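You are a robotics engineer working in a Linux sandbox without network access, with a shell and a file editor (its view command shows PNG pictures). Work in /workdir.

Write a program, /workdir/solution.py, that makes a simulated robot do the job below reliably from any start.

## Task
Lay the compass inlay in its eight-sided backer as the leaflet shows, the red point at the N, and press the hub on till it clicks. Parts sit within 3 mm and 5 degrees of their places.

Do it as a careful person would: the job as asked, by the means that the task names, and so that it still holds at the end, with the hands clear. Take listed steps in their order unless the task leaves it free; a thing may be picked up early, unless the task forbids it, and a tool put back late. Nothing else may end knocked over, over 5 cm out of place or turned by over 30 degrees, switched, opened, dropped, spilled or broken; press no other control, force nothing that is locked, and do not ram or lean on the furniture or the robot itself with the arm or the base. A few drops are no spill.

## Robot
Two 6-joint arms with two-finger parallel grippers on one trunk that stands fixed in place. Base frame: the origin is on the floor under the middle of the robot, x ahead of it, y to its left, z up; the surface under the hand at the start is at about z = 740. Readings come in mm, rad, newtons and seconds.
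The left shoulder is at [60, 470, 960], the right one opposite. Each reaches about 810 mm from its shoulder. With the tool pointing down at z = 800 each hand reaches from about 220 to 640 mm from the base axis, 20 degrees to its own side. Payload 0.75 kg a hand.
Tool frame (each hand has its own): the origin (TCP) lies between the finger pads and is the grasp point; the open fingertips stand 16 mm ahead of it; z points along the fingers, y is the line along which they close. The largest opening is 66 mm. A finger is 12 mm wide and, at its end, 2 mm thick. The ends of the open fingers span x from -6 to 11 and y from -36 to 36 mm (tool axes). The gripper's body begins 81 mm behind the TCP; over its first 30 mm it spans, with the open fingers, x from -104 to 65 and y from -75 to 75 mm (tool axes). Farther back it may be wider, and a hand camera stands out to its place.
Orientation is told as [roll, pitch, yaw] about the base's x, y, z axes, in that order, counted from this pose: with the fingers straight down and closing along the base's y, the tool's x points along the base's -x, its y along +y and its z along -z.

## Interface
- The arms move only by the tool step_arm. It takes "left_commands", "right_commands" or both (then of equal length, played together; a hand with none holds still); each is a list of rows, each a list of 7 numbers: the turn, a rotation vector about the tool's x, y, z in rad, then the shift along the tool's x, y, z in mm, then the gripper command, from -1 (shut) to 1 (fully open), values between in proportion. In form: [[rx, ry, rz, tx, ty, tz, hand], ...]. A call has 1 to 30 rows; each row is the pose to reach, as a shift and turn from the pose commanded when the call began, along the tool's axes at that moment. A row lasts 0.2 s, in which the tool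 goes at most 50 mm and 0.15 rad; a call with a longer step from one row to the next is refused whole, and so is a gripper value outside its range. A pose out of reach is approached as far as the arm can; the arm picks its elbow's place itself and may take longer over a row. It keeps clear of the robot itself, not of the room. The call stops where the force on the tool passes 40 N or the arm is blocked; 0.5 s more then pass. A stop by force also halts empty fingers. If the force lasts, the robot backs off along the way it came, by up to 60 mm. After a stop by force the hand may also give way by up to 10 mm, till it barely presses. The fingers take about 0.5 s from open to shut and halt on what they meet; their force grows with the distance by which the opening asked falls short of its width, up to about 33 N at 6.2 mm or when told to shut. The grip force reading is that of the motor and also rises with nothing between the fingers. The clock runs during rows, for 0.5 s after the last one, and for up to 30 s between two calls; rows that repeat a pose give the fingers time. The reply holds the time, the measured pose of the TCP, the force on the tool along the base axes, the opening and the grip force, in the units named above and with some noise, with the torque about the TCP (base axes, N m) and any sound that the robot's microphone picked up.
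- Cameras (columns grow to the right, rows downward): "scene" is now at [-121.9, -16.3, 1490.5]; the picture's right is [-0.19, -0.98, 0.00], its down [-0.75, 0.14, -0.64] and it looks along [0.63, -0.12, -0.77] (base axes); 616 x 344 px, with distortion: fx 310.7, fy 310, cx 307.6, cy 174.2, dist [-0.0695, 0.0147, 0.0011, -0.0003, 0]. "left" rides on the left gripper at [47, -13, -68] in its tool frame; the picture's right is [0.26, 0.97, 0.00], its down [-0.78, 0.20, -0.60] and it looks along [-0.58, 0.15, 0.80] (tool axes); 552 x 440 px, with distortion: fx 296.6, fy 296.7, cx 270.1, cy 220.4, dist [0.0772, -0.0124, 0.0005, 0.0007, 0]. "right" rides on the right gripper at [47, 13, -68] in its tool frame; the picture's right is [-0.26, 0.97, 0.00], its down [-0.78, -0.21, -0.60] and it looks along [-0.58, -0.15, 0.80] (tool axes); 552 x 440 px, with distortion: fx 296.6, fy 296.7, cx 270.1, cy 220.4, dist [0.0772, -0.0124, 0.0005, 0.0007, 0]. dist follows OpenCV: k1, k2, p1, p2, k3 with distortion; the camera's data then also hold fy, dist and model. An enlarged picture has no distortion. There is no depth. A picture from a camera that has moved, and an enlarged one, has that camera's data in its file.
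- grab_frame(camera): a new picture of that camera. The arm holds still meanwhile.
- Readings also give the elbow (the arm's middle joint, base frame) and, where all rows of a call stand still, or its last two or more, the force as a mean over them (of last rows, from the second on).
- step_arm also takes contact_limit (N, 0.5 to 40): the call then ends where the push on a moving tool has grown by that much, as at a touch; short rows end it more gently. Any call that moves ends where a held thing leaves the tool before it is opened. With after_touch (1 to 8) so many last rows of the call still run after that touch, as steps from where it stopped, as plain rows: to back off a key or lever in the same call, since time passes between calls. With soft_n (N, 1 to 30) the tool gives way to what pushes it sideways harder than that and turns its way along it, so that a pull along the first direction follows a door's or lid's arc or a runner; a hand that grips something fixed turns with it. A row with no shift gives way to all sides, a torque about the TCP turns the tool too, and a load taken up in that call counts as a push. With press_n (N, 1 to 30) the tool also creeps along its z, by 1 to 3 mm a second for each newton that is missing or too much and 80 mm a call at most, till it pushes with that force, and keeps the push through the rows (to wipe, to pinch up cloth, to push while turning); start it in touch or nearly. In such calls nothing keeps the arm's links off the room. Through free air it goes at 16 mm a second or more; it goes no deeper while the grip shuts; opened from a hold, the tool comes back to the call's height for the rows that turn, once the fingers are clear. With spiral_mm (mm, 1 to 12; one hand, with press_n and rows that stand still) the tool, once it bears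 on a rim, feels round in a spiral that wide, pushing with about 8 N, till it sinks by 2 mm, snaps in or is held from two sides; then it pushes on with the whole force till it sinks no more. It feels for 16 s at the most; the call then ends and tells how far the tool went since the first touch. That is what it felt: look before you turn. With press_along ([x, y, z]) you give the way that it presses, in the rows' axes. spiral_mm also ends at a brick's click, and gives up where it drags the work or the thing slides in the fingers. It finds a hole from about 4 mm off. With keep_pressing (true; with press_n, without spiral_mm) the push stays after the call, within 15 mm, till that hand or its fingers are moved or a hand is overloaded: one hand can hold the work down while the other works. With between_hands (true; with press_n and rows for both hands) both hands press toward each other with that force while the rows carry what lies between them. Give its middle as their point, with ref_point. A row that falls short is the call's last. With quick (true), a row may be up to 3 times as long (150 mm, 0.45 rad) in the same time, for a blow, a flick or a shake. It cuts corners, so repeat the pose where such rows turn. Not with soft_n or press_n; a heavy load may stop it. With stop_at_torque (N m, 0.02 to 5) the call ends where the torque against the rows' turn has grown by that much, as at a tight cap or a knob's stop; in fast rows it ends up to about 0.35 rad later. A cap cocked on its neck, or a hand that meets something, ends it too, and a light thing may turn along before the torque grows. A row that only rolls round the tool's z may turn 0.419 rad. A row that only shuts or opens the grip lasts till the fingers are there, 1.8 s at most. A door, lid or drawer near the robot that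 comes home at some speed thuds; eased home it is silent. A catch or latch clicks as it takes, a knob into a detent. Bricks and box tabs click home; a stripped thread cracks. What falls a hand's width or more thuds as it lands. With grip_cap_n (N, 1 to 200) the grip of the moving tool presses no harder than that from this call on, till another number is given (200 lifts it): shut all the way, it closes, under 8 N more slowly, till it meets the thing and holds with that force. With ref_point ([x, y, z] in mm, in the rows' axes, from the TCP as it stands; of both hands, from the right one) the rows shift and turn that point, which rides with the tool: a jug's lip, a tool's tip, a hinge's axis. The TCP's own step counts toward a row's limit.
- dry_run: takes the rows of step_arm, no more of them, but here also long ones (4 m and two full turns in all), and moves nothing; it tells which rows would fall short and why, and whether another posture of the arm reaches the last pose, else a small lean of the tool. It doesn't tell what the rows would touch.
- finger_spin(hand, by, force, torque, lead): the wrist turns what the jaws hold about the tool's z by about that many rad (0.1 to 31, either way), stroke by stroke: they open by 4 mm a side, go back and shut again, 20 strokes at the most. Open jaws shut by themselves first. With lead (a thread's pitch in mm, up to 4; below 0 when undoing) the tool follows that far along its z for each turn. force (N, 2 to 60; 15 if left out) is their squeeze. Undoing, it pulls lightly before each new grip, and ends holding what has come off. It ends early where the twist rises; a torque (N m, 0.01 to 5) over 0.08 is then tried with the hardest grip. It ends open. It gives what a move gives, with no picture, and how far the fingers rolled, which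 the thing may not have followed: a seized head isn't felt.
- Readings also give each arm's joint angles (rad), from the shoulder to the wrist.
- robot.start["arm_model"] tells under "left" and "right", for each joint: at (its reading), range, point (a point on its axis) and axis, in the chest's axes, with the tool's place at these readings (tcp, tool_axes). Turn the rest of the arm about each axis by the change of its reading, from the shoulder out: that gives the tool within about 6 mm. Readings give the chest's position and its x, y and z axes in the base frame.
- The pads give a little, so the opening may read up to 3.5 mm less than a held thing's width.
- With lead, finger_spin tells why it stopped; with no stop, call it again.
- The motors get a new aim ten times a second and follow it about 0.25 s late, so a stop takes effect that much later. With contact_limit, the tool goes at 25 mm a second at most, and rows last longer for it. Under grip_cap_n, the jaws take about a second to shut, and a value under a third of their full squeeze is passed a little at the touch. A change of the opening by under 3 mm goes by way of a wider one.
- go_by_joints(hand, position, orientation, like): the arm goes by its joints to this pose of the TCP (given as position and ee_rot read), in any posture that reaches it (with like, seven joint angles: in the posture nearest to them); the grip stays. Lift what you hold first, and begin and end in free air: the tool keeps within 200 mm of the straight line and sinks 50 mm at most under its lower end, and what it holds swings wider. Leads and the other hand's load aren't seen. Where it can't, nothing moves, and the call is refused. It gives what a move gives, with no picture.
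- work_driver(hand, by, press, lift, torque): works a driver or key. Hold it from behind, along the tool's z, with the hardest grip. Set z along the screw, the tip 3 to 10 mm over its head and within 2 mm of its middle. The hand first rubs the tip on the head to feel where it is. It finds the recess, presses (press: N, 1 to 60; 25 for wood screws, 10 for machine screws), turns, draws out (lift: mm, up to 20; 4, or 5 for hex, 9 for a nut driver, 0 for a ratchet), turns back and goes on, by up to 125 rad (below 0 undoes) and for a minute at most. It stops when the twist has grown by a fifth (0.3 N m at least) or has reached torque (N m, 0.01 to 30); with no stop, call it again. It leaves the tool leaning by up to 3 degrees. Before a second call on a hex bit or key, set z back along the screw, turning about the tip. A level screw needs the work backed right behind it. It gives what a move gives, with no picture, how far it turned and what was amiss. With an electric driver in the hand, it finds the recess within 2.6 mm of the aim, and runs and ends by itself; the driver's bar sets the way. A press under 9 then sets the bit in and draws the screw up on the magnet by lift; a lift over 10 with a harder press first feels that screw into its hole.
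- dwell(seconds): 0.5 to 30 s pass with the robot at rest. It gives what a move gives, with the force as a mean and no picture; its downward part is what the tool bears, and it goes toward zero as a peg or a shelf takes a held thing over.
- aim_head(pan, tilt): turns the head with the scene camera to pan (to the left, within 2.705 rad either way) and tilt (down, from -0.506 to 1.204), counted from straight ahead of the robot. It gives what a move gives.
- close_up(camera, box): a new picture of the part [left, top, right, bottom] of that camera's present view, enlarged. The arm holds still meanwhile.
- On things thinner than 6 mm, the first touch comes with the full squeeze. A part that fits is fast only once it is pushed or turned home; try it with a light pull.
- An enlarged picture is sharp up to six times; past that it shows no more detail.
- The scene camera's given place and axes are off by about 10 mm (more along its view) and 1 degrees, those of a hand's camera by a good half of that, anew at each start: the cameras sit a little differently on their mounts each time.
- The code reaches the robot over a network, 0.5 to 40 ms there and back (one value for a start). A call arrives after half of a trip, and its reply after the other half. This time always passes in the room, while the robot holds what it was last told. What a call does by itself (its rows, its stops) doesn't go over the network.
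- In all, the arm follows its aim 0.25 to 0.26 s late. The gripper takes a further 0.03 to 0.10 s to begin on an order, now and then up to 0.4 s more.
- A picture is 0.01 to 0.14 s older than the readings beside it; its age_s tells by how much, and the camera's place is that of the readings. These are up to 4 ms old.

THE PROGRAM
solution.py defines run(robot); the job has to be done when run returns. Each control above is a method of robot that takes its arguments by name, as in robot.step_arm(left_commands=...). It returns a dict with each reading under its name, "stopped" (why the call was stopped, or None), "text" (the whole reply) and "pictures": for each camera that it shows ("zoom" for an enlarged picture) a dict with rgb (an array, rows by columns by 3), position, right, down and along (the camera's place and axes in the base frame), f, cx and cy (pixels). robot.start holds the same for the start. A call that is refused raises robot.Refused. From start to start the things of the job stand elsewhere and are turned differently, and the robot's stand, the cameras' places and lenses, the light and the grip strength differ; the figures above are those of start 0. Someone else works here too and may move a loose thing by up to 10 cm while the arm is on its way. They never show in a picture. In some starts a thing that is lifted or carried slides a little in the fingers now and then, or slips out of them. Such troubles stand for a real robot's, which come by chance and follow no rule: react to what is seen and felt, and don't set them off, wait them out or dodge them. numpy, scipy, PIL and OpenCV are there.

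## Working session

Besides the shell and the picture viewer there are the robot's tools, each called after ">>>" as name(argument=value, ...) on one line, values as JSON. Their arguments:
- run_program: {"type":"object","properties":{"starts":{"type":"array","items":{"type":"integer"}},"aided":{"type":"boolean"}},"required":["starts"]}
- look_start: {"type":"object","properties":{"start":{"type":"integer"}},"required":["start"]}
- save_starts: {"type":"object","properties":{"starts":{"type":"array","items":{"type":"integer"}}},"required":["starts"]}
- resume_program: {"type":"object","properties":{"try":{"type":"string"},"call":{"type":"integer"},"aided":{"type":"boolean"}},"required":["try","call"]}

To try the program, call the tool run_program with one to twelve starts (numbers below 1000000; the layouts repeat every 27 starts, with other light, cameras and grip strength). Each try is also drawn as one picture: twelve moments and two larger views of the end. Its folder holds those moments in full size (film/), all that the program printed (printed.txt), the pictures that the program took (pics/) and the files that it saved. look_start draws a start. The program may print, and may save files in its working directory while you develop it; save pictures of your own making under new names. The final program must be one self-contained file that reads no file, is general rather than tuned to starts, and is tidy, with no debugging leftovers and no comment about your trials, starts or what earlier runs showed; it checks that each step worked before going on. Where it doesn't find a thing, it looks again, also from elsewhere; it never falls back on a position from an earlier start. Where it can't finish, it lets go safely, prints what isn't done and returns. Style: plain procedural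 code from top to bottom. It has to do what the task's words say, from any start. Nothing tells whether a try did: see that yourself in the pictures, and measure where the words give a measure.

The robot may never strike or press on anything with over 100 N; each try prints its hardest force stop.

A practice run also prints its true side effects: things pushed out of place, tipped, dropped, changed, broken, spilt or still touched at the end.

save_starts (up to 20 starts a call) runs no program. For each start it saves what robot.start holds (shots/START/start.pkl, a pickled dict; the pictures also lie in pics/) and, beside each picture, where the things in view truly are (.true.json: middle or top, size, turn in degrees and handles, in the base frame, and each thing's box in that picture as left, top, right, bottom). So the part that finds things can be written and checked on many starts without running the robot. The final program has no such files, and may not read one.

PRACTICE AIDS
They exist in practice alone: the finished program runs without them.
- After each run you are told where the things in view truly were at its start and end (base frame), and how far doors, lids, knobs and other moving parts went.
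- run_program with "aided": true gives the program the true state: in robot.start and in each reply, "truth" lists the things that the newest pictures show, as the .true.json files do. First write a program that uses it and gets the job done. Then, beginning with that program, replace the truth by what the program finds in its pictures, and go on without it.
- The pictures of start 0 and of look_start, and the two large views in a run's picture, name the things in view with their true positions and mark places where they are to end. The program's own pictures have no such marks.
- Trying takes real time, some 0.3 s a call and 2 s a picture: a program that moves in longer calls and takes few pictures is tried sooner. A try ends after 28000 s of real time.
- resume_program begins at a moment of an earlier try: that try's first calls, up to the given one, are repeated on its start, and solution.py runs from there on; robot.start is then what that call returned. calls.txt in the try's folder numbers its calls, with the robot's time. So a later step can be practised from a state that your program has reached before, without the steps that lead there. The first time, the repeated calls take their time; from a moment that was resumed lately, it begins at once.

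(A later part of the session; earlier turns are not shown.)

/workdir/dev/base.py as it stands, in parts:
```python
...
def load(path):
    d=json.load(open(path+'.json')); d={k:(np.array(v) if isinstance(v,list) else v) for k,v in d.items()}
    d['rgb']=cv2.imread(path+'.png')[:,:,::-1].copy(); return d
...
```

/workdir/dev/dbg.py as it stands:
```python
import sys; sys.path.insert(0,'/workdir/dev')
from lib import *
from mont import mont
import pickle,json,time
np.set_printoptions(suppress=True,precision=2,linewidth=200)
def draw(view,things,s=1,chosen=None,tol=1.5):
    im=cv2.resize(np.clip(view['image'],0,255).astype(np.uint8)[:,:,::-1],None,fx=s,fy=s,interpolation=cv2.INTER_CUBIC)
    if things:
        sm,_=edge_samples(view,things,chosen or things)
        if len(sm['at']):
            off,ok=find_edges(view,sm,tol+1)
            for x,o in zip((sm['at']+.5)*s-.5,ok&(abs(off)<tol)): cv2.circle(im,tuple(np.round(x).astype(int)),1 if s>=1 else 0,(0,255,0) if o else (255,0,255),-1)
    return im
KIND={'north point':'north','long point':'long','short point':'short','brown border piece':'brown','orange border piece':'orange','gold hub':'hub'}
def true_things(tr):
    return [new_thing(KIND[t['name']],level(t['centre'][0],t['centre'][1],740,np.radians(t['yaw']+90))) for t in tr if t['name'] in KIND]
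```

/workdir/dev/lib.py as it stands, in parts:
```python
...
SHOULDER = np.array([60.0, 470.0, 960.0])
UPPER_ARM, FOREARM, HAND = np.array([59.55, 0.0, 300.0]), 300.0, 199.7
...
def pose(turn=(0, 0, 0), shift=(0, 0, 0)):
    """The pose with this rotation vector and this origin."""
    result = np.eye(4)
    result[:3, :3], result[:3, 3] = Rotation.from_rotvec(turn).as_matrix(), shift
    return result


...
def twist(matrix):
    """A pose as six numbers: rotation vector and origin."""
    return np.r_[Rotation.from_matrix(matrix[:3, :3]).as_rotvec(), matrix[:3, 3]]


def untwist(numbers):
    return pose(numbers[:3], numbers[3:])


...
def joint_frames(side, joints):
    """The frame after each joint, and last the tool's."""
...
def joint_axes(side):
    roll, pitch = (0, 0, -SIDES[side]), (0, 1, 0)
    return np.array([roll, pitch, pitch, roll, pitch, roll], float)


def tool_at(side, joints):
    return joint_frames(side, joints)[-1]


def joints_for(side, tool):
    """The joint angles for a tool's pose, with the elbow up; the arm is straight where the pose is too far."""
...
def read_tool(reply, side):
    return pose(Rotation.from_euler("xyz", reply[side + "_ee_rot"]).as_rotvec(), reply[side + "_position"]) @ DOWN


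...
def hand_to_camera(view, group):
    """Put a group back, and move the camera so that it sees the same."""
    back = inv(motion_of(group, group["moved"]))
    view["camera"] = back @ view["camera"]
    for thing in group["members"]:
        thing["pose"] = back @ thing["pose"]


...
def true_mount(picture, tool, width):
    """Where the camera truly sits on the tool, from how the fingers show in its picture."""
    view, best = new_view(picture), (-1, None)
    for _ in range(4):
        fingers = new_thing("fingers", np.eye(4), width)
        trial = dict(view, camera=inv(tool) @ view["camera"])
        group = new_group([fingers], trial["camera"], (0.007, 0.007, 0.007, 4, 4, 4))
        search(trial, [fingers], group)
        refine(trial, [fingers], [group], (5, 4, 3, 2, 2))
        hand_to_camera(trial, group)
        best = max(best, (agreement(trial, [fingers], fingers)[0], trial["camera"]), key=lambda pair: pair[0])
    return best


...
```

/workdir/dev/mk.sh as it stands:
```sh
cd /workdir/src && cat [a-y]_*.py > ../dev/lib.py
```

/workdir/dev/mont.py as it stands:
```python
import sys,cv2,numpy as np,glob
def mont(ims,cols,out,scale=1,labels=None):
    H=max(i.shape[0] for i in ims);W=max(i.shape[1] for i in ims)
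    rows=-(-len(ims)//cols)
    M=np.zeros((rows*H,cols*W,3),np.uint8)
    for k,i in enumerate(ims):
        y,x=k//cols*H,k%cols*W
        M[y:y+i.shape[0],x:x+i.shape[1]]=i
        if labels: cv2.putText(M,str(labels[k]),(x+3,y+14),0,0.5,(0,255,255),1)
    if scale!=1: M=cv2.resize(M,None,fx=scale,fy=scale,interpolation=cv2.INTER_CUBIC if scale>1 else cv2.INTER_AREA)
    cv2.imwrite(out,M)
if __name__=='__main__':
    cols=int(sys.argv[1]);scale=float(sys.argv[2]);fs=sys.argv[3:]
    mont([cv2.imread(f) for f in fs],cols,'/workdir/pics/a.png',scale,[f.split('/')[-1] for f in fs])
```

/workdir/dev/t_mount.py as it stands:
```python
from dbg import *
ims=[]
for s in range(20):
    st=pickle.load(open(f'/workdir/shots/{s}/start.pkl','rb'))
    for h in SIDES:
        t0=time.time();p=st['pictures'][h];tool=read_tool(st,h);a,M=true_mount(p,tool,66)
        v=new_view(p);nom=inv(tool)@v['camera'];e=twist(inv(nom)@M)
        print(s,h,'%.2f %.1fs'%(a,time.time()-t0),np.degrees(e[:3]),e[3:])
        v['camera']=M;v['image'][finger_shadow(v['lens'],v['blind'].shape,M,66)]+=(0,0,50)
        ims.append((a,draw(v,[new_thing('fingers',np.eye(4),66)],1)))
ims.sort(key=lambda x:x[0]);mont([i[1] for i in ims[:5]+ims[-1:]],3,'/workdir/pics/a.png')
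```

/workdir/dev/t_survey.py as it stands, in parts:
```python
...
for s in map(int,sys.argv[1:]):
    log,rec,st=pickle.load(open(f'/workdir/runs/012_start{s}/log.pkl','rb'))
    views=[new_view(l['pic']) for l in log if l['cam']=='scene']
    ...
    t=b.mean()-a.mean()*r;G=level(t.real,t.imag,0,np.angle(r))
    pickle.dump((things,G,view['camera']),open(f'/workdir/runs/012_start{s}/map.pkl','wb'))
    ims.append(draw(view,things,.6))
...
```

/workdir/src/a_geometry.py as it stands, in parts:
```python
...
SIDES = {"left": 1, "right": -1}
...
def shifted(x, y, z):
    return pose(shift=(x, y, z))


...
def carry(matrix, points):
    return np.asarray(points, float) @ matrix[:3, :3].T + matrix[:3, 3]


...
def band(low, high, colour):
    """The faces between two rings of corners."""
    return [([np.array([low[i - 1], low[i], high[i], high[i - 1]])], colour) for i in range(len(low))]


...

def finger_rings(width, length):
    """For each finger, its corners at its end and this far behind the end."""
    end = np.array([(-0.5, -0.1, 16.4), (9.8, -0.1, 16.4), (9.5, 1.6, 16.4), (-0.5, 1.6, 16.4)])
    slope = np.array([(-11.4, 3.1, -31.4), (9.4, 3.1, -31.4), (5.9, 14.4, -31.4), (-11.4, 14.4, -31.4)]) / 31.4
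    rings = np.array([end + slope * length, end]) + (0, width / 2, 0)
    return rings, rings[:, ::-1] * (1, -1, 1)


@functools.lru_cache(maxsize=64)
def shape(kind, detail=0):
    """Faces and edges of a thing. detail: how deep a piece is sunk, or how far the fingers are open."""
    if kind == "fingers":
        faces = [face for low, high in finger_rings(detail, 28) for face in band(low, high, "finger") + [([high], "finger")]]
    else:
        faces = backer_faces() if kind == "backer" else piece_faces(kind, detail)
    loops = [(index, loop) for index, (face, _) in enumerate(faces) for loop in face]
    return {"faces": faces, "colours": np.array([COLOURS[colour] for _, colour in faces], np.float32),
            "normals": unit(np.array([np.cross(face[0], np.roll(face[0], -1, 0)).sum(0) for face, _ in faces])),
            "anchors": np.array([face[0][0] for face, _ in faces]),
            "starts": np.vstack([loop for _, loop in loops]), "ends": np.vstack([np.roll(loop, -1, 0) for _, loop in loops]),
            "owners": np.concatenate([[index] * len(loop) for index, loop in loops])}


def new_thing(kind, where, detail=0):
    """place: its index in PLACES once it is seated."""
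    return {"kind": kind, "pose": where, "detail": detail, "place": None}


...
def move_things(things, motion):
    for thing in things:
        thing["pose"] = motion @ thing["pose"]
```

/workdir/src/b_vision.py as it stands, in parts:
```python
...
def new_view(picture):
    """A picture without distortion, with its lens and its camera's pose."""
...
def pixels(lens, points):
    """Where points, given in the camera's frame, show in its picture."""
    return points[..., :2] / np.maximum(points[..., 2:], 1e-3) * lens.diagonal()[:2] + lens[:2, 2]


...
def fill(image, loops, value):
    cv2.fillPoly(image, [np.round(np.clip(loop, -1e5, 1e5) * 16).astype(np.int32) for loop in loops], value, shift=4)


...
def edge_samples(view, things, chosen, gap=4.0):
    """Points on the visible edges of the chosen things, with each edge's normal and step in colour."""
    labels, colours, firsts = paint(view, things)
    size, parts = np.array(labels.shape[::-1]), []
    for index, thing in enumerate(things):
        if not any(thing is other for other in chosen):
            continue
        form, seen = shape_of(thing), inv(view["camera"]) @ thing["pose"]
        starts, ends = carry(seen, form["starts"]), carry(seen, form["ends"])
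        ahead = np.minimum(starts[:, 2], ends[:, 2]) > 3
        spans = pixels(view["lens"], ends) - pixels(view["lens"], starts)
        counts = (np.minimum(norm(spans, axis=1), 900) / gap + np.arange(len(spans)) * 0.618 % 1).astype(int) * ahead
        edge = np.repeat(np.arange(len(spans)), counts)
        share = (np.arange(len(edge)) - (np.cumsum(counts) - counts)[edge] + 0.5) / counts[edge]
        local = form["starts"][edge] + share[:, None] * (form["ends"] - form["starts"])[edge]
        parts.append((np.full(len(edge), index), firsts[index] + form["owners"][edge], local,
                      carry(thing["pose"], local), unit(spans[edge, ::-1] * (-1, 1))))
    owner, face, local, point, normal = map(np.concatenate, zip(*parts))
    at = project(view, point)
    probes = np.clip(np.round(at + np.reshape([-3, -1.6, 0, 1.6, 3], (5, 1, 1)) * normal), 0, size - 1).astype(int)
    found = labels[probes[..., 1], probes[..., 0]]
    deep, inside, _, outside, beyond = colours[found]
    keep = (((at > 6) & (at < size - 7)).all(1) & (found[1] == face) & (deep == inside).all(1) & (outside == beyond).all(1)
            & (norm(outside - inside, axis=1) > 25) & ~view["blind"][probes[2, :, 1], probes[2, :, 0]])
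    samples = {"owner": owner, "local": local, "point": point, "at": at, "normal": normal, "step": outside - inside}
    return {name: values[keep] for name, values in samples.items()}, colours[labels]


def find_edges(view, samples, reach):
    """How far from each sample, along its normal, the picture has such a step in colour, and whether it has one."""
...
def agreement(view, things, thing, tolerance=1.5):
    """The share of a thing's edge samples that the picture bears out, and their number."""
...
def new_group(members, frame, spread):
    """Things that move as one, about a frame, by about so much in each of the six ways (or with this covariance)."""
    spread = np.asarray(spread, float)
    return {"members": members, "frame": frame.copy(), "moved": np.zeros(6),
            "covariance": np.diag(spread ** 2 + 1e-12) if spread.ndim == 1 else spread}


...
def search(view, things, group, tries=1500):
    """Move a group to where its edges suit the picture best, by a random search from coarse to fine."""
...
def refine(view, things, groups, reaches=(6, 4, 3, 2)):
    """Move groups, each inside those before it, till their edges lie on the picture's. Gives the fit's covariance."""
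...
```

View /workdir/pics/a.png

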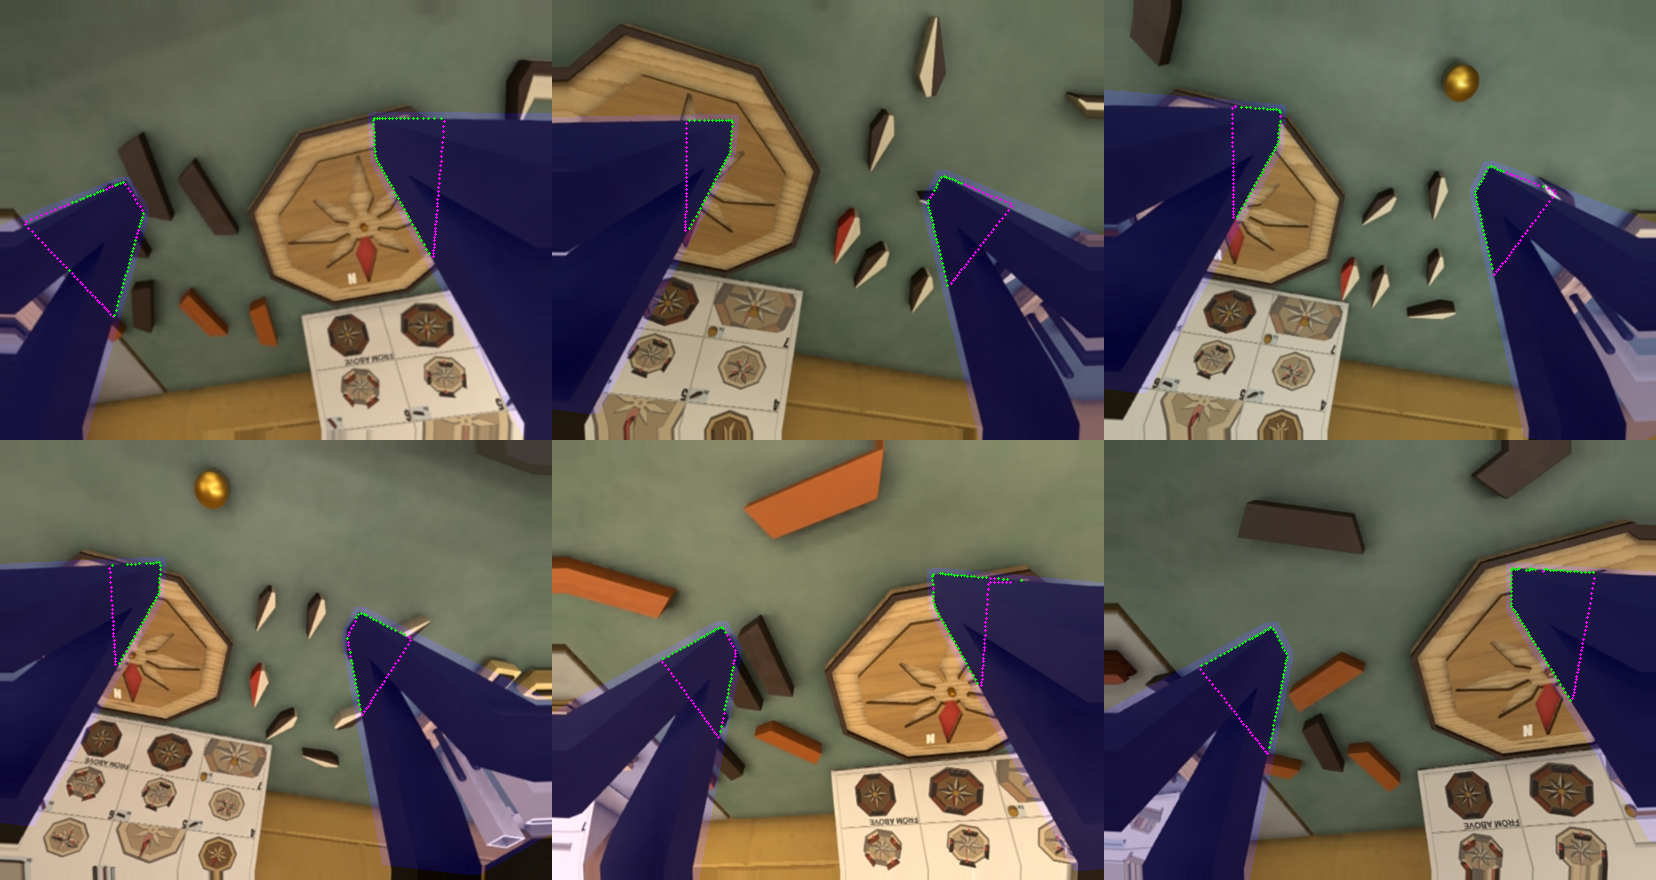

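```bash
cd /workdir && python3 - <<'E'
s=open('src/a_geometry.py').read()
old=s[s.index('def finger_rings'):s.index('@functools')]
new='''def finger_rings(width, *lengths):
    """For each finger, its four corners at each of these distances behind its end."""
    end = np.array([(-0.5, -0.1, 16.4), (9.8, -0.1, 16.4), (9.5, 1.6, 16.4), (-0.5, 1.6, 16.4)])
    slope = np.array([(-11.4, 3.1, -31.4), (9.4, 3.1, -31.4), (5.9, 14.4, -31.4), (-11.4, 14.4, -31.4)]) / 31.4
    rings = np.array([end + slope * length for length in lengths]) + (0, width / 2, 0)
    return rings, rings[:, ::-1] * (1, -1, 1)


'''
s=s.replace(old,new)
s=s.replace('''    if kind == "fingers":
        faces = [face for low, high in finger_rings(detail, 28) for face in band(low, high, "finger") + [([high], "finger")]]
''','''    if kind in ("fingertips", "fingers"):
        faces = [face for rings in finger_rings(detail, *((28, 0) if kind == "fingertips" else (60, 28))) for face in band(*rings, "finger")]
''')
open('src/a_geometry.py','w').write(s)
s=open('src/e_hand.py').read()
s=s.replace('''        fingers = new_thing("fingers", np.eye(4), width)
''','''        things = [new_thing(kind, np.eye(4), width) for kind in ("fingertips", "fingers")]
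''').replace('[fingers], trial["camera"], (0.007, 0.007, 0.007, 4, 4, 4)','things, trial["camera"], (0.007, 0.007, 0.007, 4, 4, 8)')
open('src/e_hand.py','w').write(s)
E
cat > src/e_hand.py <<'E'
# ---------------------------------------------------------------- the hand cameras
def true_mount(picture, tool, width):
    """Where the camera truly sits on the tool, from how the fingers show in its picture: (agreement, pose)."""
    fits = []
    for _ in range(4):
        view = new_view(picture)
        view["camera"] = inv(tool) @ view["camera"]
        for steps in ((search, refine), (refine,), (refine,)):
            tips, roots = (new_thing(kind, np.eye(4), width) for kind in ("fingertips", "fingers"))
            group = new_group([tips], view["camera"], (0.007, 0.007, 0.007, 4, 4, 8))
        fits.append(1)
    return max(fits, key=lambda fit: fit[0])
E
python3 - <<'E'
s=open('/workdir/src/a_geometry.py').read()
s=s.replace('''    if kind in ("fingertips", "fingers"):
        faces = [face for rings in finger_rings(detail, *((28, 0) if kind == "fingertips" else (60, 28))) for face in band(*rings, "finger")]
''','''    if kind == "fingers":
        faces = [face for rings in finger_rings(detail, 60, 0) for face in band(*rings, "finger")]
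''')
open('/workdir/src/a_geometry.py','w').write(s)
s=open('/workdir/src/b_vision.py').read()
s=s.replace('''    samples = {"owner"''','''    if things[0]["kind"] == "fingers":      # only their ends have the modelled shape
        keep &= local[:, 2] > -10
    samples = {"owner"''')
open('/workdir/src/b_vision.py','w').write(s)
E
cat > src/e_hand.py <<'E'
# ---------------------------------------------------------------- the hand cameras
def true_mount(picture, tool, width):
    """Where the camera truly sits on the tool, from how the fingers show in its picture: (agreement, pose)."""
    fits = []
    for _ in range(4):
        view, fingers = new_view(picture), [new_thing("fingers", np.eye(4), width)]
        view["camera"] = inv(tool) @ view["camera"]
        group = new_group(fingers, view["camera"], (0.007, 0.007, 0.007, 4, 4, 8))
        search(view, fingers, group)
        refine(view, fingers, [group], (5, 4, 3, 2, 2))
        hand_to_camera(view, group)
        fits.append((agreement(view, fingers, fingers[0])[0], view["camera"]))
    return max(fits, key=lambda fit: fit[0])


def finger_shadow(lens, size, mount, width):
    """Where the fingers hide the picture."""
    mask = np.zeros(size, np.uint8)
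    for rings in finger_rings(width, 62, 0):
        fill(mask, [cv2.convexHull(np.float32(pixels(lens, carry(inv(mount), rings.reshape(-1, 3)))))[:, 0]], 1)
    return cv2.dilate(mask, np.ones((9, 9))) > 0


E
sh dev/mk.sh; cd dev; python3 t_mount.py | awk '{printf "%s %s %s | ",$1,$2,$3} END{print ""}'
cat > t_hand.py <<'E'
from dbg import *
def fitcam(v,things,tool,spread,tries=1500):
    g=new_group(things,shifted(*tool[:3,3]),spread);search(v,things,g,tries)
    C=refine(v,things,[g],(8,6,4,3,2,2));hand_to_camera(v,g)
    sm,_=edge_samples(v,things,things)
    if len(sm['at'])==0: return 0,0,C
    off,ok=find_edges(v,sm,2.5);return np.mean(ok&(abs(off)<1.5)),len(off),C
for s in map(int,sys.argv[1:]):
    log,rec,st=pickle.load(open(f'/workdir/runs/012_start{s}/log.pkl','rb'))
    things,G,_=pickle.load(open(f'/workdir/runs/012_start{s}/map.pkl','rb'));move_things(things,G)
    out=[];ims=[]
    for h in SIDES:
        _,mount=true_mount(st['pictures'][h],read_tool(st,h),66);E=np.eye(4);line=''
        for l in log:
            if l['cam']!=h: continue
            v0=new_view(l['pic']);read=read_tool(l['state'],h);v0['blind']=finger_shadow(v0['lens'],v0['blind'].shape,mount,l['state'][h+'_width'])
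            best=(0,0)
            for k in range(4):
                v=dict(v0,camera=read@(E if k%2 else np.eye(4))@mount);a,n,C=fitcam(v,things,read,(.05,.05,.05,8,8,8))
                if a>best[0]: best=(a,n,C,v)
                if a>.8: break
            line+='%.2f/%d/%d '%(best[0],best[1],k)
            if best[0]>.6:
                tool=best[3]['camera']@inv(mount);E=inv(read)@tool;out.append((h,joints_for(h,read),tool,best[2],best[0],best[1]))
            if len(best)>2: ims.append((best[0],draw(best[3],things,.8)))
        print(s,h,line)
    pickle.dump(out,open(f'/workdir/runs/012_start{s}/cal.pkl','wb'))
    ims.sort(key=lambda x:x[0]);mont([i[1] for i in ims[:8]],4,f'/workdir/pics/a.png')
E
time (python3 t_hand.py 0 1 2 & python3 t_hand.py 3 5 6; wait)
```

```text
0 left 0.93 | 0 right 0.93 | 1 left 0.93 | 1 right 0.96 | 2 left 0.97 | 2 right 0.96 | 3 left 0.99 | 3 right 0.98 | 4 left 0.95 | 4 right 0.92 | 5 left 0.89 | 5 right 0.83 | 6 left 0.88 | 6 right 0.92 | 7 left 0.94 | 7 right 0.98 | 8 left 0.87 | 8 right 0.94 | 9 left 0.96 | 9 right 0.94 | 10 left 0.97 | 10 right 0.95 | 11 left 0.92 | 11 right 0.99 | 12 left 0.97 | 12 right 0.90 | 13 left 0.97 | 13 right 0.95 | 14 left 0.99 | 14 right 0.97 | 15 left 0.99 | 15 right 0.97 | 16 left 0.98 | 16 right 0.95 | 17 left 0.98 | 17 right 0.97 | 18 left 0.96 | 18 right 1.00 | 19 left 0.95 | 19 right 0.99 | 
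3 left 0.89/917/0 0.91/1398/0 0.97/897/0 0.95/582/0 0.98/598/0 0.97/264/0 0.90/1054/0 0.96/1666/0 1.00/198/0 0.91/1623/0 0.97/419/0 0.87/867/0 0.87/1116/0 0.95/591/0 0.97/896/0 0.98/452/0 0.95/214/0 0.94/826/0 0.94/1138/0 0.93/1148/0 0.95/578/0 0.95/465/0 0.93/1693/0 0.93/693/0 0.97/514/0 0.97/1005/0 0.97/635/0 0.92/1125/0 0.91/385/0 0.97/391/0 0.95/1532/0 0.97/381/0 0.95/726/0 0.98/479/0 0.90/665/0 0.92/1695/0 0.89/399/0 0.90/248/0 0.96/1931/0 0.98/634/0 0.76/832/3 0.97/86/0 0.95/987/0 0.97/764/0 
3 right 0.87/986/0 0.91/1637/0 0.92/1599/0 0.89/1514/0 0.97/198/0 0.91/1317/0 0.90/699/0 0.99/530/0 0.89/206/0 0.90/673/0 0.94/957/0 0.96/1400/0 0.94/1425/0 0.86/74/0 0.97/619/0 0.96/627/0 0.96/427/0 0.85/434/0 0.92/358/0 0.94/930/0 0.97/490/0 0.95/907/0 0.88/1260/0 0.97/420/0 
5 left 0.91/877/0 0.94/1533/0 0.94/1089/0 0.95/751/0 0.99/338/0 0.97/516/0 0.89/967/0 0.96/1607/0 0.99/383/0 0.88/1932/0 0.96/370/0 0.90/929/0 0.91/997/0 0.98/647/0 0.94/943/0 0.95/341/0 0.95/225/0 0.90/961/0 0.93/884/0 0.93/1266/0 0.88/743/0 0.99/416/0 0.94/1664/0 0.94/860/0 0.83/604/0 0.92/1024/0 0.99/383/0 0.95/1276/0 0.87/499/0 0.91/585/0 0.95/1368/0 0.92/264/0 0.97/701/0 0.98/573/0 0.88/795/0 0.93/1977/0 0.94/384/0 0.95/329/0 0.94/1618/0 0.98/762/0 0.70/634/3 0.88/51/0 0.92/828/0 0.95/784/0 
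5 right 0.90/868/0 0.93/1772/0 0.91/1607/0 0.95/1309/0 0.95/434/0 0.91/1226/0 0.89/831/0 0.96/829/0 0.00/0/3 0.94/881/0 0.98/1383/0 0.92/1317/0 0.92/1295/0 0.77/48/3 0.96/789/0 0.96/724/0 0.94/652/0 0.83/542/1 0.87/271/0 0.91/500/0 0.99/274/0 0.95/925/0 0.88/1138/0 0.95/504/0 
6 left 0.93/838/0 0.93/1639/0 0.94/1147/0 0.93/501/0 0.90/294/0 0.97/426/0 0.90/1165/0 0.95/1864/0 0.95/283/0 0.94/1592/0 0.90/696/0 0.88/1081/0 0.88/863/0 0.83/260/0 0.95/1151/0 0.94/552/0 0.89/142/0 0.90/1105/0 0.95/968/0 0.94/1077/0 0.96/838/0 0.98/413/0 0.91/1685/0 0.94/982/0 0.94/374/0 0.92/1105/0 0.96/688/0 0.91/1560/0 0.93/425/0 0.88/546/0 0.96/2016/0 1.00/57/0 0.94/822/0 0.93/501/0 0.92/674/0 0.95/1868/0 0.87/283/0 0.95/334/0 0.96/2132/0 0.89/661/0 0.89/885/0 0.96/166/0 0.91/603/0 0.91/512/0 
6 right 0.83/785/0 0.86/1586/0 0.88/1499/0 0.88/1277/0 0.86/359/0 0.91/1150/0 0.85/764/0 0.98/669/0 0.99/192/0 0.97/519/0 0.95/1052/0 0.88/1292/0 0.88/1397/0 0.92/299/0 0.95/658/0 0.87/940/0 0.97/436/0 0.97/376/0 0.95/361/0 0.95/498/0 0.88/571/0 0.87/606/0 0.91/940/0 0.86/287/0 
0 left 0.87/1039/0 0.94/1666/0 0.96/1018/0 0.93/898/0 0.96/728/0 0.97/446/0 0.89/1317/0 0.94/1376/0 0.97/252/0 0.86/1668/0 0.96/729/0 0.89/791/0 0.77/1092/3 0.92/463/0 0.91/1066/0 0.96/532/0 0.96/71/0 0.91/795/0 0.93/1137/0 0.94/1051/0 0.79/1012/3 0.98/743/0 0.92/1521/0 0.88/795/0 0.90/491/0 0.89/735/0 0.93/1016/0 0.87/1443/0 0.89/390/0 0.94/525/0 0.96/1454/0 0.99/390/0 0.92/671/0 0.91/665/0 0.83/581/0 0.92/1737/0 0.93/354/0 0.90/315/0 0.93/1676/0 0.93/791/0 0.88/1010/0 0.98/232/0 0.94/880/0 0.92/755/0 
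0 right 0.86/845/0 0.93/1598/0 0.94/1364/0 0.95/1091/0 0.92/287/0 0.91/1180/0 0.89/830/0 0.95/585/0 0.00/0/3 0.95/834/0 0.96/1110/0 0.91/1368/0 0.97/1252/0 0.00/0/3 0.98/611/0 0.96/884/0 0.94/349/0 1.00/527/0 0.81/306/2 0.99/505/0 0.94/583/0 0.94/675/0 0.96/977/0 0.97/349/0 
1 left 0.87/845/0 0.92/1534/0 0.94/1120/0 0.92/617/0 0.90/381/0 0.96/590/0 0.86/1240/0 0.94/1653/0 0.90/480/0 0.91/1513/0 0.97/670/0 0.87/897/0 0.87/1045/0 0.91/604/0 0.96/1030/0 0.97/559/0 0.86/153/0 0.87/828/0 0.92/1274/0 0.92/1108/0 0.98/547/0 0.97/546/0 0.92/1759/0 0.91/1008/0 0.95/521/0 0.94/989/0 0.94/707/0 0.93/1628/0 0.85/241/0 0.92/625/0 0.96/1817/0 0.95/313/0 0.91/617/0 0.90/701/0 0.87/675/0 0.92/1876/0 0.93/480/0 0.94/582/0 0.93/1960/0 0.91/883/0 0.86/813/0 0.80/266/0 0.92/698/0 0.91/713/0 
1 right 0.87/1064/0 0.89/1987/0 0.92/1766/0 0.96/1693/0 0.93/373/0 0.88/1155/0 0.93/1141/0 0.99/402/0 0.96/294/0 0.92/957/0 0.95/1317/0 0.94/1174/0 0.94/1119/0 0.85/190/3 0.96/736/0 0.97/660/0 0.98/415/0 0.94/825/0 0.98/474/0 0.88/251/0 0.91/687/0 0.93/465/0 0.94/1082/0 0.85/345/0 
2 left 0.93/1154/0 0.89/1756/0 0.95/1247/0 0.92/908/0 0.94/506/0 0.99/404/0 0.89/1417/0 0.94/1921/0 0.98/432/0 0.92/1677/0 0.91/720/0 0.89/982/0 0.83/1342/0 0.90/478/0 0.95/1273/0 0.98/705/0 0.94/313/0 0.92/854/0 0.96/1175/0 0.88/1044/0 0.98/762/0 0.94/428/0 0.92/1764/0 0.90/1209/0 0.95/789/0 0.91/1172/0 0.88/1126/0 0.93/1541/0 0.95/614/0 0.96/453/0 0.96/1955/0 1.00/325/0 0.90/946/0 0.94/458/0 0.91/911/0 0.94/1737/0 0.95/421/0 0.93/323/0 0.93/2152/0 0.95/585/0 0.97/742/0 0.96/85/0 0.93/909/0 0.94/629/0 
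2 right 0.87/950/0 0.94/1534/0 0.93/1377/0 0.91/1168/0 1.00/317/0 0.91/1116/0 0.90/734/0 0.87/295/0 0.84/441/0 0.98/780/0 0.95/862/0 0.91/1090/0 0.94/1092/0 0.97/331/0 0.95/510/0 0.95/545/0 0.94/314/0 0.98/333/0 0.89/561/0 0.93/349/0 0.95/346/0 0.96/460/0 0.97/858/0 0.88/371/0 
real	1m55.794s
user	3m43.660s
sys	0m5.401s
```

View /workdir/pics/a.png

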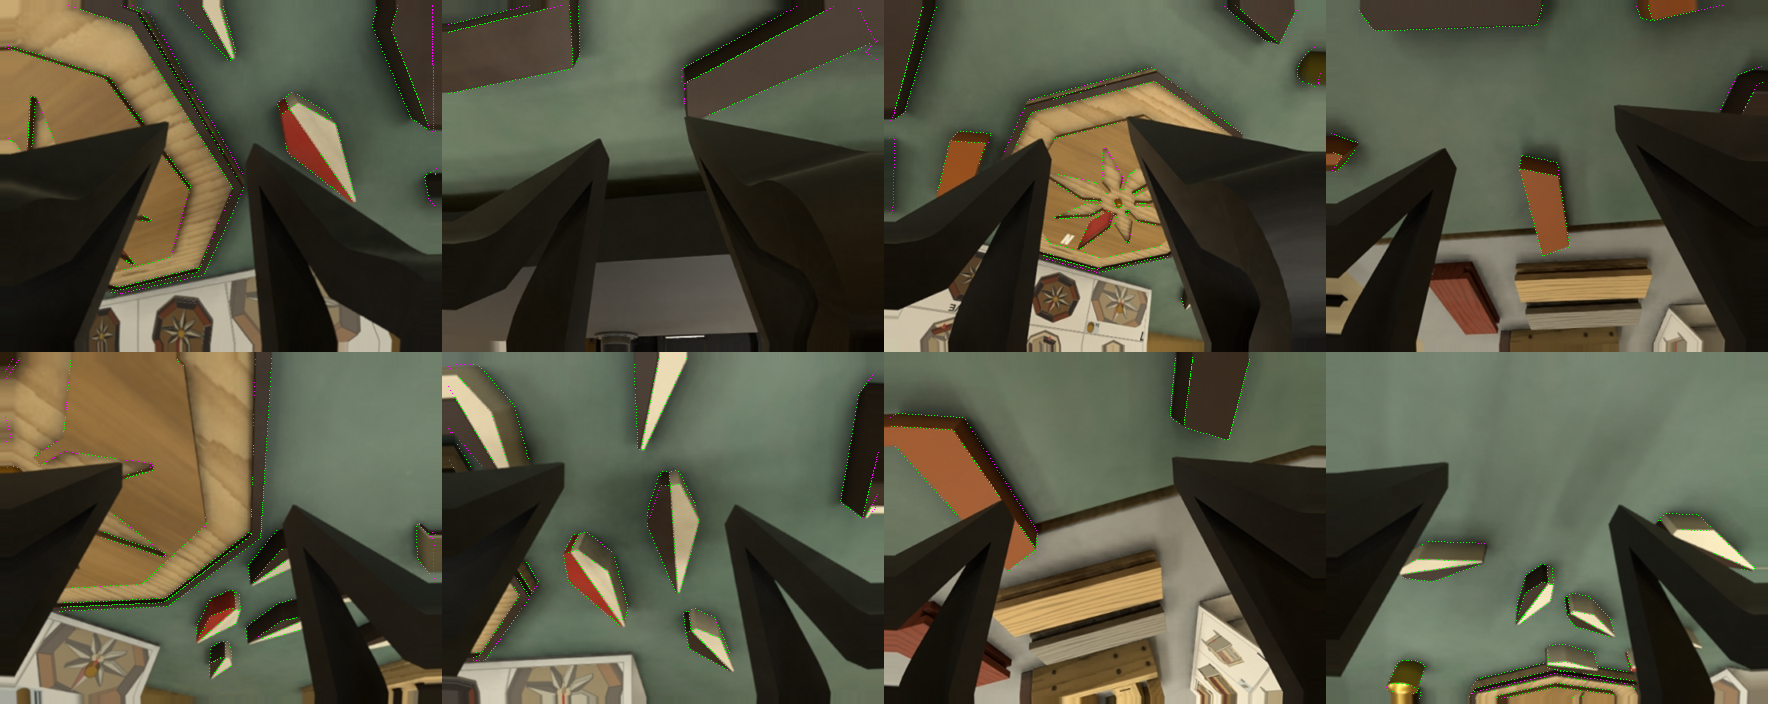

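```bash
cd /workdir/dev && cat > t_model.py <<'E'
from dbg import *
from scipy.optimize import least_squares
def model(h,q,x,opt):
    dq=x[:6].copy();a=q[1]+.2;b=q[1]+q[2];k=6
    Ms=joint_frames(h,q);z=Ms[-1][:3,2]
    if 'sag' in opt:
        reach=[np.cross(Ms[j][:3,:3]@joint_axes(h)[j],Ms[-1][:3,3]-100*z-Ms[j][:3,3])[2]/400 for j in range(6)]
        dq[1:5]+=x[k:k+4]*reach[1:5]
    k+=4
    if 'gain' in opt: dq+=x[k:k+6]*(q-[.5,.6,1.3,0,1.2,0])
    k+=6
    if 'ecc' in opt: dq+=x[k:k+6]*np.sin(q)+x[k+6:k+12]*np.cos(q)
    k+=12
    if 'ecc2' in opt: dq+=x[k:k+6]*np.sin(2*q)+x[k+6:k+12]*np.cos(2*q)
    k+=12
    sign=SIDES[h];M=shifted(*SHOULDER*(1,sign,1));links=((0,0,0),UPPER_ARM,(0,0,0),(0,0,FOREARM),(0,0,0),(0,0,HAND))
    L=x[k:k+42].reshape(7,6)*[1,1,1,100,100,100]
    for j in range(6):
        if 'twist' in opt: M=M@pose(L[j,:3])
        if 'len' in opt or ('base' in opt and j==0): M=M@shifted(*L[j,3:])
        M=M@pose(joint_axes(h)[j]*(q[j]+dq[j]))@shifted(*links[j])
    return M@untwist(L[6]) if 'tool' in opt else M
SG=np.r_[[.04]*6,[.02]*4,[.02]*6,[.02]*12,[.01]*12,[.02]*36,[.03]*6]
def resid(x,h,D,opt):
    return np.array([np.r_[twist(shifted(*-T[:3,3])@model(h,q,x,opt)@inv(T)@shifted(*T[:3,3]))] for _,q,T,C,a,n in D])
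def fit(h,D,opt):
    W=[inv(np.linalg.cholesky(d[3]*4+np.diag([.002]*3+[.4]*3)**2)) for d in D]
    x=np.zeros(len(SG))
    for it in range(2):
        r=resid(x,h,D,opt);J=np.stack([(resid(x+d*1e-5,h,D,opt)-r)/1e-5 for d in np.eye(len(x))],-1)
        A=np.vstack([w@j for w,j in zip(W,J)]+[np.diag(1/SG)]);b=np.concatenate([w@v for w,v in zip(W,r)]+[x/SG]);x-=np.linalg.lstsq(A,b,rcond=None)[0]
    return x,resid(x,h,D,opt)
if __name__=='__main__':
  for s in map(int,sys.argv[1:]):
    out=pickle.load(open(f'/workdir/runs/012_start{s}/cal.pkl','rb'))
    for h in ('left',):
        D=[o for o in out if o[0]==h and o[5]>450 and o[4]>.85]
        r=resid(np.zeros(len(SG)),h,D,'');print(s,h,len(D),'raw',np.degrees(r[:,:3].mean(0)),r[:,3:].mean(0),np.degrees(r[:,:3].std(0)),r[:,3:].std(0))
        for opt in ('tool','tool sag','tool sag gain','tool sag ecc','tool sag twist len','tool sag twist len ecc'):
            x,r=fit(h,D,opt);print('  ',opt.ljust(26),np.degrees(r[:,:3].std(0)),r[:,3:].std(0),np.degrees(x[:10]).round(1),np.degrees(x[-6:-3]).round(1),(x[-3:]*100).round(1))
E
(python3 t_model.py 0 1 2 >a.txt & python3 t_model.py 3 5 6 > b.txt; wait); cat a.txt b.txt
```

```text
0 left 33 raw [-5.05  3.43  4.07] [-3.11  4.63  0.94] [0.94 1.28 1.19] [2.78 2.11 1.8 ]
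   tool                       [0.15 0.22 0.09] [1.99 0.77 1.2 ] [ 2.6  0.9 -0.9 -7.1 -0.2  1.1  0.  -0.  -0.  -0. ] [ 0.1 -0.2 -0.6] [-1.3 -0.5 -1.4]
   tool sag                   [0.16 0.24 0.08] [1.78 0.97 1.23] [ 2.6  1.   0.  -7.1 -0.2  1.  -0.1  1.5  0.6 -0.1] [ 0.1 -0.2 -0.6] [-1.3 -0.4 -2.8]
   tool sag gain              [0.16 0.21 0.12] [1.4  1.11 1.22] [ 2.6  0.6 -0.5 -7.1 -0.1  1.  -0.6  1.   0.  -0.9] [ 0.1 -0.2 -0.6] [-1.1 -0.6 -3.3]
   tool sag ecc               [0.16 0.22 0.13] [1.35 1.1  1.17] [ 2.6  2.7 -0.7 -5.9 -0.8  1.  -1.3  2.   0.2 -2.2] [ 0.1 -0.2 -0.6] [-1.1 -0.6 -3.9]
   tool sag twist len         [0.09 0.08 0.06] [0.2  0.22 0.27] [ 1.2 -0.1 -0.  -4.5 -0.2  0.4  0.   0.   0.1  0.4] [ 0.1 -0.2 -0.2] [-0.9  0.  -1. ]
   tool sag twist len ecc     [0.09 0.08 0.06] [0.19 0.23 0.27] [ 1.2  0.1 -0.  -4.  -0.3  0.4 -0.2  0.2  0.1  0.6] [ 0.1 -0.2 -0.2] [-0.9  0.  -0.9]
1 left 39 raw [ 0.49 -0.01 -0.57] [-0.25  0.65 -1.23] [0.32 0.23 0.12] [0.65 0.95 0.45]
   tool                       [0.15 0.1  0.07] [0.37 0.45 0.42] [-0.1 -0.   0.1  0.4 -0.4  0.2 -0.   0.  -0.   0. ] [ 0.2  0.2 -0.1] [-0.8  0.2 -1.6]
   tool sag                   [0.15 0.11 0.07] [0.35 0.4  0.44] [-0.1  0.1 -0.2  0.4 -0.4  0.2  0.1 -0.6 -0.2  0.2] [ 0.2  0.2 -0.1] [-0.8  0.2 -1.3]
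   tool sag gain              [0.15 0.09 0.07] [0.33 0.37 0.43] [-0.1  0.2  0.3  0.4 -0.5  0.2  0.2 -0.  -0.1  0.9] [ 0.2  0.2 -0.1] [-0.8  0.2 -1.5]
   tool sag ecc               [0.14 0.09 0.07] [0.33 0.37 0.43] [ 0.1  0.   0.3  0.4 -0.6  0.2  0.2 -0.1 -0.1  1.1] [ 0.2  0.2 -0.1] [-0.8  0.2 -1.5]
   tool sag twist len         [0.15 0.08 0.07] [0.25 0.26 0.39] [-0.2 -0.1  0.   0.2 -0.2  0.1  0.1  0.2  0.1 -0.1] [ 0.2  0.2 -0.1] [-0.8  0.2 -1.6]
   tool sag twist len ecc     [0.15 0.08 0.06] [0.25 0.27 0.39] [-0.  -0.1  0.1  0.2 -0.2  0.1  0.2  0.3  0.1  0.2] [ 0.2  0.2 -0. ] [-0.8  0.3 -1.5]
2 left 35 raw [ 0.23 -0.32 -3.78] [-0.06  0.99 -0.83] [0.53 0.56 0.16] [0.61 0.68 0.78]
   tool                       [0.22 0.13 0.07] [0.43 0.38 0.73] [ 0.   0.1 -0.3  0.1  0.3  2.5 -0.  -0.  -0.   0. ] [ 0.1 -0.2 -1.4] [-1.  0. -0.]
   tool sag                   [0.22 0.13 0.07] [0.42 0.35 0.76] [ 0.   0.2 -0.3  0.1  0.4  2.5  0.1 -0.  -0.7 -0.8] [ 0.1 -0.2 -1.4] [-0.9 -0.  -0.1]
   tool sag gain              [0.22 0.13 0.07] [0.37 0.37 0.74] [ 0.  -0.  -0.4  0.1  0.4  2.5 -0.1 -0.1 -0.9  0.2] [ 0.1 -0.2 -1.4] [-0.9 -0.   0.1]
   tool sag ecc               [0.22 0.13 0.07] [0.38 0.36 0.74] [ 0.3  0.1 -0.4  0.3  0.3  2.5 -0.1 -0.1 -0.9  0.2] [ 0.1 -0.2 -1.4] [-0.9 -0.   0.1]
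   tool sag twist len         [0.14 0.09 0.06] [0.23 0.24 0.32] [-0.1 -0.6 -0.2 -0.1  0.4  2.1  0.   0.   0.4  0.5] [ 0.  -0.2 -1.2] [-0.8  0.  -1. ]
   tool sag twist len ecc     [0.13 0.09 0.06] [0.23 0.24 0.32] [ 0.  -0.4 -0.3 -0.2  0.3  2.1 -0.   0.1  0.   0.4] [ 0.  -0.2 -1.2] [-0.8  0.  -1.1]
3 left 33 raw [ 0.44 -1.56 -2.  ] [-0.34 -1.4   0.  ] [0.6  0.3  0.25] [0.82 1.46 0.77]
   tool                       [0.13 0.15 0.06] [0.47 0.79 0.39] [-0.6  0.4 -0.9  1.3  1.5  0.6 -0.   0.   0.   0. ] [-0.1  0.4 -0.3] [-1.3  0.3  0.6]
   tool sag                   [0.13 0.15 0.06] [0.42 0.78 0.41] [-0.6  0.6 -0.7  1.3  1.5  0.6  0.1  0.4  1.8 -0.1] [-0.1  0.3 -0.3] [-1.2  0.2 -0.2]
   tool sag gain              [0.14 0.15 0.09] [0.36 0.46 0.41] [-0.6  0.6 -1.3  1.3  1.5  0.6 -0.  -0.4  0.3  0.6] [-0.1  0.3 -0.3] [-1.   0.1 -0.8]
   tool sag ecc               [0.14 0.15 0.08] [0.33 0.43 0.42] [-0.7  0.9 -1.4  1.1  1.7  0.6 -0.1 -0.3  0.2  0.3] [-0.1  0.3 -0.3] [-1.   0.1 -0.8]
   tool sag twist len         [0.13 0.14 0.06] [0.3  0.29 0.36] [-0.3  0.3 -0.4  0.8  0.9  0.6  0.1 -0.2  0.3  0.8] [-0.1  0.3 -0.3] [-1.   0.  -0.6]
   tool sag twist len ecc     [0.13 0.14 0.05] [0.3  0.28 0.37] [-0.6  0.2 -0.4  0.7  1.   0.6  0.1 -0.   0.   0.7] [-0.1  0.3 -0.3] [-1.   0.  -0.7]
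5 left 31 raw [ 0.66  2.19 -0.15] [ 1.21  4.22 -0.5 ] [0.61 0.34 0.23] [0.97 1.51 1.07]
   tool                       [0.17 0.14 0.06] [1.   1.5  0.69] [ 0.7 -0.6  1.5 -0.7 -2.9  0.7  0.   0.  -0.   0. ] [-0.3  0.  -0.4] [ 0.1 -0.5 -2.1]
   tool sag                   [0.14 0.19 0.06] [0.74 1.4  0.66] [ 0.7 -1.2  0.6 -0.7 -2.9  0.7 -0.1 -1.7 -1.4  2.2] [-0.3  0.1 -0.4] [-0.  -0.4  0.2]
   tool sag gain              [0.11 0.16 0.09] [0.83 0.91 0.59] [ 0.7 -1.1  2.8 -0.7 -3.1  0.7  0.   1.  -0.4  1.9] [-0.3  0.1 -0.4] [-0.4 -0.2  0. ]
   tool sag ecc               [0.11 0.15 0.09] [0.78 0.83 0.61] [ 0.7 -2.4  3.1 -0.2 -3.   0.7  0.2  0.6 -0.4  3.1] [-0.3  0.1 -0.4] [-0.5 -0.2  0.3]
   tool sag twist len         [0.07 0.13 0.06] [0.32 0.2  0.38] [ 0.2 -0.1  0.2 -0.3 -1.6  0.4 -0.   0.3  0.3 -0.1] [-0.2  0.1 -0.2] [-0.7  0.2 -0.9]
   tool sag twist len ecc     [0.07 0.13 0.05] [0.32 0.21 0.37] [ 0.2 -0.3  0.4 -0.3 -1.3  0.4 -0.3  0.4  0.   0.2] [-0.2  0.1 -0.2] [-0.7  0.2 -0.8]
6 left 32 raw [ 2.03 -0.03  0.21] [ 0.33  1.45 -1.57] [0.39 0.57 0.42] [0.98 1.49 0.89]
   tool                       [0.19 0.12 0.19] [1.01 0.97 0.75] [-0.6 -0.5  0.7  2.  -1.1 -1.1 -0.   0.   0.   0. ] [ 0.1 -0.3  0.6] [-0.8 -0.  -0.5]
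   tool sag                   [0.17 0.17 0.19] [0.79 0.84 0.76] [-0.6 -0.7 -0.1  2.  -1.1 -1.1  0.1 -1.5 -1.3  0.4] [ 0.2 -0.2  0.6] [-0.9  0.   0.9]
   tool sag gain              [0.15 0.12 0.16] [0.68 0.77 0.75] [-0.6 -0.4  1.7  2.  -1.4 -1.1  0.4  0.7 -0.6  1.1] [ 0.2 -0.2  0.6] [-0.9  0.   0.4]
   tool sag ecc               [0.15 0.12 0.16] [0.67 0.75 0.75] [-0.2 -0.9  1.7  2.3 -0.7 -1.1  0.5  0.5 -0.5  1.6] [ 0.2 -0.2  0.6] [-0.9  0.1  0.5]
   tool sag twist len         [0.09 0.1  0.18] [0.56 0.6  0.36] [-0.6 -0.5  0.1  1.  -0.6 -0.8  0.1  0.2 -0.3 -0.3] [ 0.1 -0.3  0.5] [-0.9  0.2 -1. ]
   tool sag twist len ecc     [0.09 0.11 0.16] [0.53 0.57 0.37] [-0.4 -0.2  0.2  1.1 -0.1 -0.8  0.3  0.5  0.   0.1] [ 0.1 -0.3  0.5] [-0.9  0.2 -1. ]
```

```bash
cd /workdir/dev && cat > t_sag.py <<'E'
from dbg import *
def lever(h,q):
    w=tool_at(h,q);w=w[:3,3]-HAND*w[:3,2]-SHOULDER*(1,SIDES[h],1)
    return np.hypot(*w[:2])/500,np.sin(q[1]+q[2]),np.sin(q[1]+q[2]+q[4])
ALL=[]
for s in (0,1,2,3,5,6):
    log,rec,st=pickle.load(open(f'/workdir/runs/012_start{s}/log.pkl','rb'))
    for h in SIDES:
        D=[r for r in rec if r[0]==h];E=np.array([r[3]-r[2] for r in D])*1e3;S=np.array([r[2]-r[1] for r in D]);L=np.array([lever(h,r[2]) for r in D]);ALL.append((E,S,L,np.array([r[4] for r in D])))
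        o=''
        for j in range(6):
            k=abs(S[:,j])>.06;A=np.c_[np.ones(k.sum()),-np.sign(S[k,j])];c=np.linalg.lstsq(A,E[k,j],rcond=None)[0];o+=' | %5.1f %4.1f (%3.1f)'%(*c,(E[k,j]-A@c).std())
        print(s,h[0],o)
E,S,L,F=(np.vstack(x) for x in zip(*ALL))
import matplotlib;matplotlib.use('Agg');import matplotlib.pyplot as plt
f,a=plt.subplots(2,3,figsize=(15,8));a=a.ravel()
for j in range(6): a[j].scatter(L[:,[0,0,1,0,2,0][j]],E[:,j],c=np.clip(S[:,j],-.1,.1),s=8,cmap='coolwarm');a[j].grid()
plt.tight_layout();plt.savefig('/workdir/pics/a.png',dpi=80)
E
python3 t_sag.py
```

```text
0 l  |   0.3  0.2 (2.5) |  16.6 11.5 (5.0) |   9.3  9.2 (4.3) |   0.7  2.4 (2.0) |  -2.0  4.3 (4.0) |   0.7  4.1 (3.4)
0 r  |  -0.1 -0.2 (2.6) |  16.9 11.0 (4.6) |   6.8  7.8 (3.5) |   0.3  4.2 (1.9) |  -0.0  3.6 (3.2) |  -0.6  4.9 (3.3)
1 l  |   0.3  0.1 (2.2) |  17.1 11.3 (5.1) |   8.0  9.5 (4.2) |   0.1  2.1 (2.3) |   0.1  3.0 (3.5) |   0.2  5.3 (2.9)
1 r  |  -0.2 -0.6 (2.9) |  16.4 11.7 (5.3) |   7.8  8.5 (5.0) |   0.3  2.6 (2.3) |  -0.8  3.9 (4.1) |  -0.8  5.1 (3.0)
2 l  |   0.6  0.9 (3.2) |  17.9 11.9 (5.2) |   8.2  9.8 (4.8) |  -0.7  3.3 (2.6) |  -1.1  3.9 (4.2) |   0.6  4.2 (3.4)
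2 r  |  -0.1  0.1 (3.3) |  16.5 12.3 (4.6) |   8.5 10.4 (4.5) |  -0.1  3.9 (2.9) |  -1.3  4.7 (4.6) |  -0.8  3.3 (4.4)
3 l  |  -0.2  1.0 (2.9) |  16.8 11.5 (5.7) |   8.3  7.5 (7.0) |  -0.4  3.6 (2.5) |  -0.8  3.7 (5.1) |   0.3  3.9 (4.1)
3 r  |   0.3  0.6 (2.6) |  15.6 11.4 (5.4) |   8.7  8.3 (6.5) |   0.4  2.1 (3.3) |  -1.0  4.4 (5.2) |   0.2  5.3 (3.3)
5 l  |  -0.5 -0.3 (3.3) |  17.8 11.6 (5.5) |   7.7  8.2 (8.0) |  -1.0  3.3 (2.7) |  -0.9  3.0 (5.5) |   0.3  4.0 (4.1)
5 r  |  -0.6 -0.9 (3.1) |  19.2 10.1 (5.7) |   3.7  6.6 (7.8) |  -0.6  2.0 (3.5) |   1.4  3.4 (5.7) |   0.1  5.7 (5.1)
6 l  |   0.2  0.5 (2.6) |  17.5 11.5 (4.7) |   8.0  9.8 (4.4) |  -0.6  2.7 (2.8) |  -0.5  4.1 (4.0) |  -0.1  4.6 (2.9)
6 r  |   0.1  0.8 (2.9) |  16.5 10.8 (4.3) |   6.3  8.1 (3.0) |   0.1  2.0 (3.2) |   0.3  3.4 (4.2) |  -0.0  4.7 (3.5)Traceback (most recent call last):
  File "/workdir/dev/t_sag.py", line 15, in <module>
    import matplotlib;matplotlib.use('Agg');import matplotlib.pyplot as plt
    ^^^^^^^^^^^^^^^^^
ModuleNotFoundError: No module named 'matplotlib'
```

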